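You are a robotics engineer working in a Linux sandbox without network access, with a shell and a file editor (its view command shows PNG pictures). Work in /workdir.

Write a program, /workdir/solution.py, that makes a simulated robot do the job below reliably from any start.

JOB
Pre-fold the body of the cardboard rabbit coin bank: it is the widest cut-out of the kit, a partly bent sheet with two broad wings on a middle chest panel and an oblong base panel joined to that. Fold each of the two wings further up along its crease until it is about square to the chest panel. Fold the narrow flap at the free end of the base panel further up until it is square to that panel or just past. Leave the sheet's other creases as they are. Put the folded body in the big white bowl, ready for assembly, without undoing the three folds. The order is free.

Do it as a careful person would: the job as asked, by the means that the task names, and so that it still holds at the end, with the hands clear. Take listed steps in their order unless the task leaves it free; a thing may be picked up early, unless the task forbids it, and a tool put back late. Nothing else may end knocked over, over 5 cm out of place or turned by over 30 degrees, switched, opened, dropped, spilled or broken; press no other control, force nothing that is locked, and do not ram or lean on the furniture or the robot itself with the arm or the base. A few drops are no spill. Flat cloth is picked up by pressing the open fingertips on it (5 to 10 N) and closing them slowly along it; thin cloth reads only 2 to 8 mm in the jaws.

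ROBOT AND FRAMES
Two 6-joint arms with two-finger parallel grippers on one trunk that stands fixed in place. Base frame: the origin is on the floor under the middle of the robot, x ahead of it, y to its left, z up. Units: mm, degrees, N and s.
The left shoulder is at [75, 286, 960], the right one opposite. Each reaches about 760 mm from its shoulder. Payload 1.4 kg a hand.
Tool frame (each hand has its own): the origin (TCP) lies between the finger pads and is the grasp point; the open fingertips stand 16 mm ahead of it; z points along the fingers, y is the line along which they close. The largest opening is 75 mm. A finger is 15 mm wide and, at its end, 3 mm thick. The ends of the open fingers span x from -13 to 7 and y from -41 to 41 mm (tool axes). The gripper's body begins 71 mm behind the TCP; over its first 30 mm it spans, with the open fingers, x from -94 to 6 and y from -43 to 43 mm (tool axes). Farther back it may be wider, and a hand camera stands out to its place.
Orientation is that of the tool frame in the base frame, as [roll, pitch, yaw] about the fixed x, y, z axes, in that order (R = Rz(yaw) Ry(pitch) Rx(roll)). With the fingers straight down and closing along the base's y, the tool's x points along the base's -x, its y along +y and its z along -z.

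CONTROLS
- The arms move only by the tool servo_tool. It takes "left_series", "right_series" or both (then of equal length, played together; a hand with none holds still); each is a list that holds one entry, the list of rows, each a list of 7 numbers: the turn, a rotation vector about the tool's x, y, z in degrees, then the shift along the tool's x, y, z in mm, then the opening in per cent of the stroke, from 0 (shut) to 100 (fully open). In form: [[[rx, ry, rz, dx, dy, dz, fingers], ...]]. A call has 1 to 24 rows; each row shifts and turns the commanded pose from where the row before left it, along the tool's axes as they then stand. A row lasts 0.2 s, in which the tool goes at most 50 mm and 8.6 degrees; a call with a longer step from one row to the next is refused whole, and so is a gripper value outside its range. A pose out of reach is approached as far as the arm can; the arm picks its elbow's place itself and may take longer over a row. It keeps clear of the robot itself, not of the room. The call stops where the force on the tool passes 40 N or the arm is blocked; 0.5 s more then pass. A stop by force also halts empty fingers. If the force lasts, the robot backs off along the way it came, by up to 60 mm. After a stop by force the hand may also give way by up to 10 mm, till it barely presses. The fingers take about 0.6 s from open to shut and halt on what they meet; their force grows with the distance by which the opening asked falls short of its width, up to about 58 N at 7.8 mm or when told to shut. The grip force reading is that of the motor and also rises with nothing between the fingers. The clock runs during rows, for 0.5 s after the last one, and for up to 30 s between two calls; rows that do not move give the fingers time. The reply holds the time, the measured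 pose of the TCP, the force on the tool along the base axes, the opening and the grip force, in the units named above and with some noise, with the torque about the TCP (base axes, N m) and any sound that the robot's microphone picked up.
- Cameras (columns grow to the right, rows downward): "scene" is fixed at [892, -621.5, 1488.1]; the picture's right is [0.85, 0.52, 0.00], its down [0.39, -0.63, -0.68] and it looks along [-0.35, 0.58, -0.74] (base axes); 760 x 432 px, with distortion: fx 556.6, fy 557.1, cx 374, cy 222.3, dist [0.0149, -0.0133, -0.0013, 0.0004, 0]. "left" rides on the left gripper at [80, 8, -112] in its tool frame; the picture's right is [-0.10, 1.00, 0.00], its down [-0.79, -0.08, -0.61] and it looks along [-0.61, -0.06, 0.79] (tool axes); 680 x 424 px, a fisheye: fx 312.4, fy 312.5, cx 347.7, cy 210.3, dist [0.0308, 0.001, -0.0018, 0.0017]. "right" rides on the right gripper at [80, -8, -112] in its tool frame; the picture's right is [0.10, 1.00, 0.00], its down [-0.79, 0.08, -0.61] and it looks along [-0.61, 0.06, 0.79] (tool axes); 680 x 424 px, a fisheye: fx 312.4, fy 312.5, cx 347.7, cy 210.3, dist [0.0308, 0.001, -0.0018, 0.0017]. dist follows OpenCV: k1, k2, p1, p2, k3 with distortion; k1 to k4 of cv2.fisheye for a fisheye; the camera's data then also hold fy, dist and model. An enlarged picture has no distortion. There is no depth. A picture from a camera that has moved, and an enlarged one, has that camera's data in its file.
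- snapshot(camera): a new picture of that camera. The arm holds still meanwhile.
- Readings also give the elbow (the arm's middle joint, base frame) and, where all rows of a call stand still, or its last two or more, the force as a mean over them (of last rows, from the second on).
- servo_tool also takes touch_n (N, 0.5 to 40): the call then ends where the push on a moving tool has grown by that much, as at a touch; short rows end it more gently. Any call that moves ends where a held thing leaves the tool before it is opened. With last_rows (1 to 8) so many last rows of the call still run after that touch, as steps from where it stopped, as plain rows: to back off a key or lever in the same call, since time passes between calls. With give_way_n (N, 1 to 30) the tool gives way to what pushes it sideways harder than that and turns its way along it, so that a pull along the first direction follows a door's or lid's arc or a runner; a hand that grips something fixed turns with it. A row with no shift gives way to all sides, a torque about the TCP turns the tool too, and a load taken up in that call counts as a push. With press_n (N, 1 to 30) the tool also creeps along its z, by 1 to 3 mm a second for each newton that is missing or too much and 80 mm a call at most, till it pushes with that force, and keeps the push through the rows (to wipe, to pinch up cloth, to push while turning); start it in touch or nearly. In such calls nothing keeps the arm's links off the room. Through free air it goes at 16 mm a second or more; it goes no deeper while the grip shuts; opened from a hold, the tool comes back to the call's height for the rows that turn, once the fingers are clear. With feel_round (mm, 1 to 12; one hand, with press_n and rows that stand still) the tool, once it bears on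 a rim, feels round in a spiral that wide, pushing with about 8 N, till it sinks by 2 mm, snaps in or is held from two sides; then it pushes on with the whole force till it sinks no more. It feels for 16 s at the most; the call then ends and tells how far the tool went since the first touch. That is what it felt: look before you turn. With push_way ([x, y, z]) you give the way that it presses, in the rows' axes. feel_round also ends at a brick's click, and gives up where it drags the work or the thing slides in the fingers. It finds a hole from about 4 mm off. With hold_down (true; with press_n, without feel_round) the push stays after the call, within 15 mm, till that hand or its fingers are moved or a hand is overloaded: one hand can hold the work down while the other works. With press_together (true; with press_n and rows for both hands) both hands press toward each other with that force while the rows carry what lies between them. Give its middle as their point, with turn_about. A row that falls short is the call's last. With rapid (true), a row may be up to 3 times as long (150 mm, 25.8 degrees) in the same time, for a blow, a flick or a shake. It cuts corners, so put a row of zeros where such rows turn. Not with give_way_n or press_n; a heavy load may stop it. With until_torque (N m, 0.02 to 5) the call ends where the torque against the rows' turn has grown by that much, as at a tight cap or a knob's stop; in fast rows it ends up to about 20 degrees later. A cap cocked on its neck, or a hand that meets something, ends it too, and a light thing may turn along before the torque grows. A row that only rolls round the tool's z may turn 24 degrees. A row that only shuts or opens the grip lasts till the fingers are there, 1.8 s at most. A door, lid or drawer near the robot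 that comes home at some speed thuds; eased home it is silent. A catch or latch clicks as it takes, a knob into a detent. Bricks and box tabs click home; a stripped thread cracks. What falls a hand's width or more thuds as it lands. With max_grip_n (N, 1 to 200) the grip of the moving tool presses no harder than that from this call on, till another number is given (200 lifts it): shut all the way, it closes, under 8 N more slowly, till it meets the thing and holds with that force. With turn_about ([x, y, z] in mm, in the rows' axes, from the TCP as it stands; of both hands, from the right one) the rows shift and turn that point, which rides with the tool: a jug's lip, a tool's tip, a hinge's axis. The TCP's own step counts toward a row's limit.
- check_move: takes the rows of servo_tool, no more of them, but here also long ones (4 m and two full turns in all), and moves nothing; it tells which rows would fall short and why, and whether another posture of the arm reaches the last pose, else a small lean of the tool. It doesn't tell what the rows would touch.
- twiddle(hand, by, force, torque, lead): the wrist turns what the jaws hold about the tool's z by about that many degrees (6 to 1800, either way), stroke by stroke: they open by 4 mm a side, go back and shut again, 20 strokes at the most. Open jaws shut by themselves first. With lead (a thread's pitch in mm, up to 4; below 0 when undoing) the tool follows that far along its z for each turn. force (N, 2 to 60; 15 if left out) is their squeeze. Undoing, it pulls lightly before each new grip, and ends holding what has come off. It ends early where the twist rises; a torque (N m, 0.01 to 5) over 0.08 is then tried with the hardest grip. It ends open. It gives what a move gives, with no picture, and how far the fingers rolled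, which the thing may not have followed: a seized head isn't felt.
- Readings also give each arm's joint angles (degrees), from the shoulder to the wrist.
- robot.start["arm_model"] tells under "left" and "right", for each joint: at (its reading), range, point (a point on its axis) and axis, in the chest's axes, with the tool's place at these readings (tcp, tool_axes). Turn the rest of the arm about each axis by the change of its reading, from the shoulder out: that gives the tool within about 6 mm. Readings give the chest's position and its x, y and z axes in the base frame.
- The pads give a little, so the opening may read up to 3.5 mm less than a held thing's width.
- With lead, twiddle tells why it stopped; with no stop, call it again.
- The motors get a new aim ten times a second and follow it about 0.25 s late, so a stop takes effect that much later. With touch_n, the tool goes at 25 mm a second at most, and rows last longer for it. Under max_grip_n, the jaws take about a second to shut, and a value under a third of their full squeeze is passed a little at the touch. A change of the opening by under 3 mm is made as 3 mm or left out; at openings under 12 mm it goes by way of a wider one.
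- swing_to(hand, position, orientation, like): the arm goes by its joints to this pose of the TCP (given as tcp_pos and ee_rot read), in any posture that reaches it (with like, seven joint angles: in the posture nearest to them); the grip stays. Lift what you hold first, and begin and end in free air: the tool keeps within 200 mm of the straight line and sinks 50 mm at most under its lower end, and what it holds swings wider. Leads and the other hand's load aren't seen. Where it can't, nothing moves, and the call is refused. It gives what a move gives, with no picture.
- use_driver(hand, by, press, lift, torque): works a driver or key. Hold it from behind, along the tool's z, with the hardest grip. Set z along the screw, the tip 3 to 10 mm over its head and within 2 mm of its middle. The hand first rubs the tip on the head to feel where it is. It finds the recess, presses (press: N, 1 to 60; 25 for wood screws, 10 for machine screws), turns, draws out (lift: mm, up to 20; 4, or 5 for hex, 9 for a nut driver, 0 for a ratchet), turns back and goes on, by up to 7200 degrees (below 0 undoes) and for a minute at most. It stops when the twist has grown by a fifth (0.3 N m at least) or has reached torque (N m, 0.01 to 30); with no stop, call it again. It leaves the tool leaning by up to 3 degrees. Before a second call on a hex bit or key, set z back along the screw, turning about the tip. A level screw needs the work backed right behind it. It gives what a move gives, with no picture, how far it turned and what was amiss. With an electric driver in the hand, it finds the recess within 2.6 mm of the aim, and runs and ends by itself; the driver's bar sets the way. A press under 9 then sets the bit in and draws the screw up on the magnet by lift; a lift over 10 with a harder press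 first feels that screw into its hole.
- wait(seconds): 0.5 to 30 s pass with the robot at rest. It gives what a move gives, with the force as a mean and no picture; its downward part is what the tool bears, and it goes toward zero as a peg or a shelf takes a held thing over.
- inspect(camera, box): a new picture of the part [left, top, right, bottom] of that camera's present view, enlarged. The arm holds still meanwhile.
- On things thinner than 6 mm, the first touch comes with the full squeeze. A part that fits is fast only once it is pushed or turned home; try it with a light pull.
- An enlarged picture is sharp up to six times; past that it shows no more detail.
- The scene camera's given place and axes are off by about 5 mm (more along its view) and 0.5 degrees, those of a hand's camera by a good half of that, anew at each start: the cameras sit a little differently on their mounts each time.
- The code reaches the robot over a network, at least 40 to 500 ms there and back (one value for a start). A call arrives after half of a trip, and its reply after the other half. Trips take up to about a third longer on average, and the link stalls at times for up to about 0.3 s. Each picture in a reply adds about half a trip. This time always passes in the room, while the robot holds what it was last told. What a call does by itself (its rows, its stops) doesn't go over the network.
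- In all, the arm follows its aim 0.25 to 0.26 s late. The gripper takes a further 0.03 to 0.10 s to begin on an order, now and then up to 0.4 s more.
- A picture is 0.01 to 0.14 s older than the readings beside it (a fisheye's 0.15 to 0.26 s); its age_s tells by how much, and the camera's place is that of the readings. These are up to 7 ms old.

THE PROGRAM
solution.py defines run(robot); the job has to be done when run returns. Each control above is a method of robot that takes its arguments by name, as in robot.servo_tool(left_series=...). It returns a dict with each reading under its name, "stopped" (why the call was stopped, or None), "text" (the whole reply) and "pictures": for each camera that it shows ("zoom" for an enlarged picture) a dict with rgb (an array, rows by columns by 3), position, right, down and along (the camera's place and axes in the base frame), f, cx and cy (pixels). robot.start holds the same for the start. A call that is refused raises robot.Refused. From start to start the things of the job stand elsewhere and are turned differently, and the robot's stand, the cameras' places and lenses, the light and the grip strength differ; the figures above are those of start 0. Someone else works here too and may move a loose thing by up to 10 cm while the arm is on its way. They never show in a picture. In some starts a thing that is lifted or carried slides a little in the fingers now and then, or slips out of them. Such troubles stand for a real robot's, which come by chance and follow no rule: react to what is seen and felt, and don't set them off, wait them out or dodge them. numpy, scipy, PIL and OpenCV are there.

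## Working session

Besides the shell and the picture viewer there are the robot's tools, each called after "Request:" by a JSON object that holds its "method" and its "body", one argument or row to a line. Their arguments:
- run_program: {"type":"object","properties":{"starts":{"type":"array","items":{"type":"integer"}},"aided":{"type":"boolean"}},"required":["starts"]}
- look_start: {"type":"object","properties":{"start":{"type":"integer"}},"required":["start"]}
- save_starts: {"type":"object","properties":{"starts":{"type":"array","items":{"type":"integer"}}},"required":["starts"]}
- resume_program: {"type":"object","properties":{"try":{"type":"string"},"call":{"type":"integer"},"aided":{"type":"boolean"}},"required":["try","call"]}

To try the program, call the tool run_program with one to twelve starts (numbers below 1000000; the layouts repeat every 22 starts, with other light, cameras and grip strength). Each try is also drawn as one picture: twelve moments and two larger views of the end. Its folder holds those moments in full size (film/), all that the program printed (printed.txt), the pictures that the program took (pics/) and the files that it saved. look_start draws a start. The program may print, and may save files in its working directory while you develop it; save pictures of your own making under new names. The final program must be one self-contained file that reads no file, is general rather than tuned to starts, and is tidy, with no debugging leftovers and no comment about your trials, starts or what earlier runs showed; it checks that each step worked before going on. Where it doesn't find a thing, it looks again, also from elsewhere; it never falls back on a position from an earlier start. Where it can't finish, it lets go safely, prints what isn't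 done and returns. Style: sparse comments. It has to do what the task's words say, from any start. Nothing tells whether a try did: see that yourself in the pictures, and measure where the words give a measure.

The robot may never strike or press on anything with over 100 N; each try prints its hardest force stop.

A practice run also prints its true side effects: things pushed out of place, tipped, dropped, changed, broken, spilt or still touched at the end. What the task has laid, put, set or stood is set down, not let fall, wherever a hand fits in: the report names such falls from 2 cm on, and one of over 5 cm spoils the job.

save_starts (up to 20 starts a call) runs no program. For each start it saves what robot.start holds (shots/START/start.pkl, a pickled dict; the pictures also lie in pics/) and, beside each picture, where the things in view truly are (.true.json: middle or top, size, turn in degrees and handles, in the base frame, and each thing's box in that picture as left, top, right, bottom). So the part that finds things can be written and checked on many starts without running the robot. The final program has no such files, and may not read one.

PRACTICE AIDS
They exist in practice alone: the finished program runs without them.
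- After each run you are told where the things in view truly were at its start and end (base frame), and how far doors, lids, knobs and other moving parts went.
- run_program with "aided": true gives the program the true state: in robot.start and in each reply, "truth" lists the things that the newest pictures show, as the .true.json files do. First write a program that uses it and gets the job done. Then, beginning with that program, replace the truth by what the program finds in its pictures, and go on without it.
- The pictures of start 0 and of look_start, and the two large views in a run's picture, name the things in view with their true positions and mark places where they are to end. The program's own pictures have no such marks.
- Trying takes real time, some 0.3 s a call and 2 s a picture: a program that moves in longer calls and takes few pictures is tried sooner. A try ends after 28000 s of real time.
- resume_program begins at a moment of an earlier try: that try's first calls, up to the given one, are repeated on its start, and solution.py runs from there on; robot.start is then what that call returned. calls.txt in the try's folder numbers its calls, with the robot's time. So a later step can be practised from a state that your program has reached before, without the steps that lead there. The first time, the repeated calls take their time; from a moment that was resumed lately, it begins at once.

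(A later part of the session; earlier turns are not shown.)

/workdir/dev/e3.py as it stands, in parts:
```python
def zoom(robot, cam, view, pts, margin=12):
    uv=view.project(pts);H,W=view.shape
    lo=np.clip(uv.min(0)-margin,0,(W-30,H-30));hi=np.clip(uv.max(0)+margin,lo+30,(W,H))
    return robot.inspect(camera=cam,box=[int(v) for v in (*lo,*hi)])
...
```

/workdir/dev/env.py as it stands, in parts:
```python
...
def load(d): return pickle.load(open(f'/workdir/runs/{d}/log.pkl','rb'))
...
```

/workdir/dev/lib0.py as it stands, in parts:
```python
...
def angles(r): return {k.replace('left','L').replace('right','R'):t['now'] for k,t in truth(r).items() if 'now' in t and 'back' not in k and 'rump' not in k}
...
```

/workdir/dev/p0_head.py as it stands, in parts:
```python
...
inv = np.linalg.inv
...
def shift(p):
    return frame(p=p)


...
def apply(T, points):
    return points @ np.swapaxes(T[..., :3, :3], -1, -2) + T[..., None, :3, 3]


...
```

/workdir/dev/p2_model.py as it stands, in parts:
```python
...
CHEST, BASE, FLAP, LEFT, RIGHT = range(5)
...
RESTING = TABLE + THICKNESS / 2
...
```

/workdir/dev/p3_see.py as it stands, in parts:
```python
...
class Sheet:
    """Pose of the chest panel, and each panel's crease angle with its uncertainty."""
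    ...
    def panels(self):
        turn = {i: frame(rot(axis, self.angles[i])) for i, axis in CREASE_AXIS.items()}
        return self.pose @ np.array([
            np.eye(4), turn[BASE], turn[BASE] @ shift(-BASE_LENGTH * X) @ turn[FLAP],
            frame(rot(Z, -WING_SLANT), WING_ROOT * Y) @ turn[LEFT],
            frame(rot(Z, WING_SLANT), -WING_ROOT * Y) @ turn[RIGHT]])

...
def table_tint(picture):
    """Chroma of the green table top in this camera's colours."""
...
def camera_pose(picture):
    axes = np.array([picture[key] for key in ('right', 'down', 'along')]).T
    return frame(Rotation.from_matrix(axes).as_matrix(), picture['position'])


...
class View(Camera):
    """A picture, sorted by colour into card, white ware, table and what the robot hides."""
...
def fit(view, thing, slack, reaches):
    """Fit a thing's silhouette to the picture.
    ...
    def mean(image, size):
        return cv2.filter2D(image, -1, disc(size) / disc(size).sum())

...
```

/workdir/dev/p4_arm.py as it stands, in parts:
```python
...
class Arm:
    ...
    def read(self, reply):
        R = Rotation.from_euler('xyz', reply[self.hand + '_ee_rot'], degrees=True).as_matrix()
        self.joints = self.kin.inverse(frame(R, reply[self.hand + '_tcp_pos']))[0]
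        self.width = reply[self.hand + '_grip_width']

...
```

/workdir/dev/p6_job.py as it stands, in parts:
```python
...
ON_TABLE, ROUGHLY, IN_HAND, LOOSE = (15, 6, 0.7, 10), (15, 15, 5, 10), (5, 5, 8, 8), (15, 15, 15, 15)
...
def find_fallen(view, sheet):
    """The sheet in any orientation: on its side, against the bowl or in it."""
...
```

```bash
cd /workdir/dev; cat > fin.py <<'E'
exec(open('/workdir/dev/env.py').read())
import re
from PIL import Image
def pic(f):
    j=json.load(open(f[:-4]+'.json'));j=dict(j);j['rgb']=np.array(Image.open(f).convert('RGB'));return j
for d in sorted(glob.glob('/workdir/runs/02[12]_*')):
    fs=sorted(glob.glob(d+'/pics/*zoom.png'));p=pic(fs[-1])
    cam=camera_pose(p)
    best=None
    for hand in ('right','left'):
        g=sorted(glob.glob(d+f'/pics/*_{hand}.png'))
        if not g: continue
        v=View(p,cam,table_tint(pic(g[0])))
        s=find_fallen(v,Sheet(np.eye(4),(0,11,97,87,87),(1,6,3,3,3)))
        if s is not None:
            s.doubt=np.array([1,8,5,5,5.]);t,share,l=fit(v,s,LOOSE,(5,2.5))
            best=(share,t);break
    print(d.split('start')[-1],'no fit' if best is None else '%.2f %s +-%.1f'%(best[0],best[1].angles[1:],best[1].doubt[1]),flush=True)
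E
timeout 560 python3 fin.py 2>&1 | tail -25
```

```text
300 0.92 [11.3 97.  89.3 87.5] +-1.1
301 no fit
302 no fit
303 no fit
304 no fit
305 no fit
306 0.97 [11.  97.1 85.  88.7] +-0.6
307 0.96 [13.8 97.  88.3 86.2] +-0.7
308 no fit
309 0.91 [12.  97.  86.  87.9] +-1.0
310 0.96 [11.9 97.2 84.5 89. ] +-0.6
311 no fit
4712 0.88 [11.8 97.  86.7 88.6] +-1.0
4713 0.99 [12.9 98.2 89.7 89. ] +-0.6
4714 0.99 [13.2 97.3 84.7 88.4] +-0.6
4715 0.93 [13.  97.  91.  89.3] +-1.0
4716 no fit
4717 0.96 [11.6 97.2 85.6 89.5] +-0.6
4718 0.97 [11.7 97.2 84.3 86. ] +-0.6
4719 0.89 [11.3 97.  86.7 86.2] +-1.2
4720 no fit
4721 0.93 [10.6 97.  87.8 86.5] +-1.1
```

```bash
cd /workdir/dev; cat > fin2.py <<'E'
exec(open('/workdir/dev/env.py').read())
# flap, left wing, right wing, base: true middles and angles at the end
E={301:([701,-181,794],[735,-114,823],[767,-152,829],[719,-165,792],98.1,86.3,86.2),
302:([632,-100,801],[706,-76,822],[706,-125,821],[656,-100,795],95.2,87.7,85.7),
303:([691,-219,795],[747,-167,823],[763,-213,828],[713,-210,792],97.1,84.7,90.3),
304:([588,-98,794],[658,-75,828],[657,-125,825],[612,-98,792],96.7,86.1,87.4),
305:([589,-148,793],[657,-126,828],[658,-175,825],[613,-148,791],98.1,89,85.9),
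308:([834,-182,825],[771,-233,814],[754,-186,810],[816,-190,810],95.3,85.8,86.8),
311:([699,-182,796],[735,-114,821],[766,-152,828],[717,-167,793],98.3,85.8,89.7),
4716:([629,-91,812],[708,-82,817],[699,-130,821],[650,-96,802],95.9,89.1,86.2),
4720:([644,-176,795],[692,-117,823],[715,-159,829],[666,-164,793],94.5,88,89.8),
'209 (true 10.6)':([693,-232,803],[734,-164,820],[766,-203,822],[711,-218,796],98.8,85.5,86.2),
'307 (seen 13.8)':([531,-100,803],[605,-76,820],[605,-126,819],[554,-100,795],97.2,89.7,85.5)}
P=[FLAP,LEFT,RIGHT,BASE]
S0=Sheet(shift((377.6,0,RESTING)),(0,7.9,45,44.9,45))
M0=np.array([[326,0,772],[413,39,777],[413,-39,777],[353,0,764.]])
loc=[apply(inv(S0.panels()[p]),m[None])[0] for p,m in zip(P,M0)]
for k,e in E.items():
    W=np.array(e[:4],float);res=[]
    for b in np.arange(-10,40,.25):
        T=Sheet(np.eye(4),(0,b,*e[4:])).panels();Q=np.array([apply(T[p],l[None])[0] for p,l in zip(P,loc)])
        res.append((Rotation.align_vectors(W-W.mean(0),Q-Q.mean(0))[1],b))
    print(k,'rss %.1f base crease %.1f'%min(res))
E
python3 fin2.py; grep -n -B3 -A3 snapshot ../runs/021_start311/calls.txt | cut -d- -f2- | tr '\n' ';' | cut -c1-900; echo; ls ../runs/021_start311/pics | grep png | grep -v zoom | awk -F_ '{print $2}' | sort | uniq -c
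```

```text
301 rss 1.0 base crease 15.5
302 rss 1.0 base crease 15.0
303 rss 0.8 base crease 14.2
304 rss 0.7 base crease 14.2
305 rss 0.4 base crease 15.2
308 rss 1.1 base crease 12.5
311 rss 0.9 base crease 13.5
4716 rss 0.6 base crease 15.0
4720 rss 1.1 base crease 14.0
209 (true 10.6) rss 0.5 base crease 13.5
307 (seen 13.8) rss 0.9 base crease 17.0
1:1 0.7 s snapshot;2 1.0 s inspect;3 2.0 s inspect;4 8.5 s servo_tool;5 10.3 s servo_tool;6 15.7 s servo_tool;7:7 15.8 s snapshot;8 16.6 s inspect;9 22.2 s servo_tool;10 22.2 s inspect;-;78 119.0 s servo_tool;79 124.4 s servo_tool;80 127.6 s servo_tool;81:81 127.7 s snapshot;82 129.1 s inspect;83 133.6 s servo_tool;84 133.6 s inspect;85 133.9 s inspect;86:86 134.1 s snapshot;87 137.2 s servo_tool;88 138.2 s servo_tool;89 138.2 s inspect;

      2 left.png
      2 right.png
      3 scene.png
```

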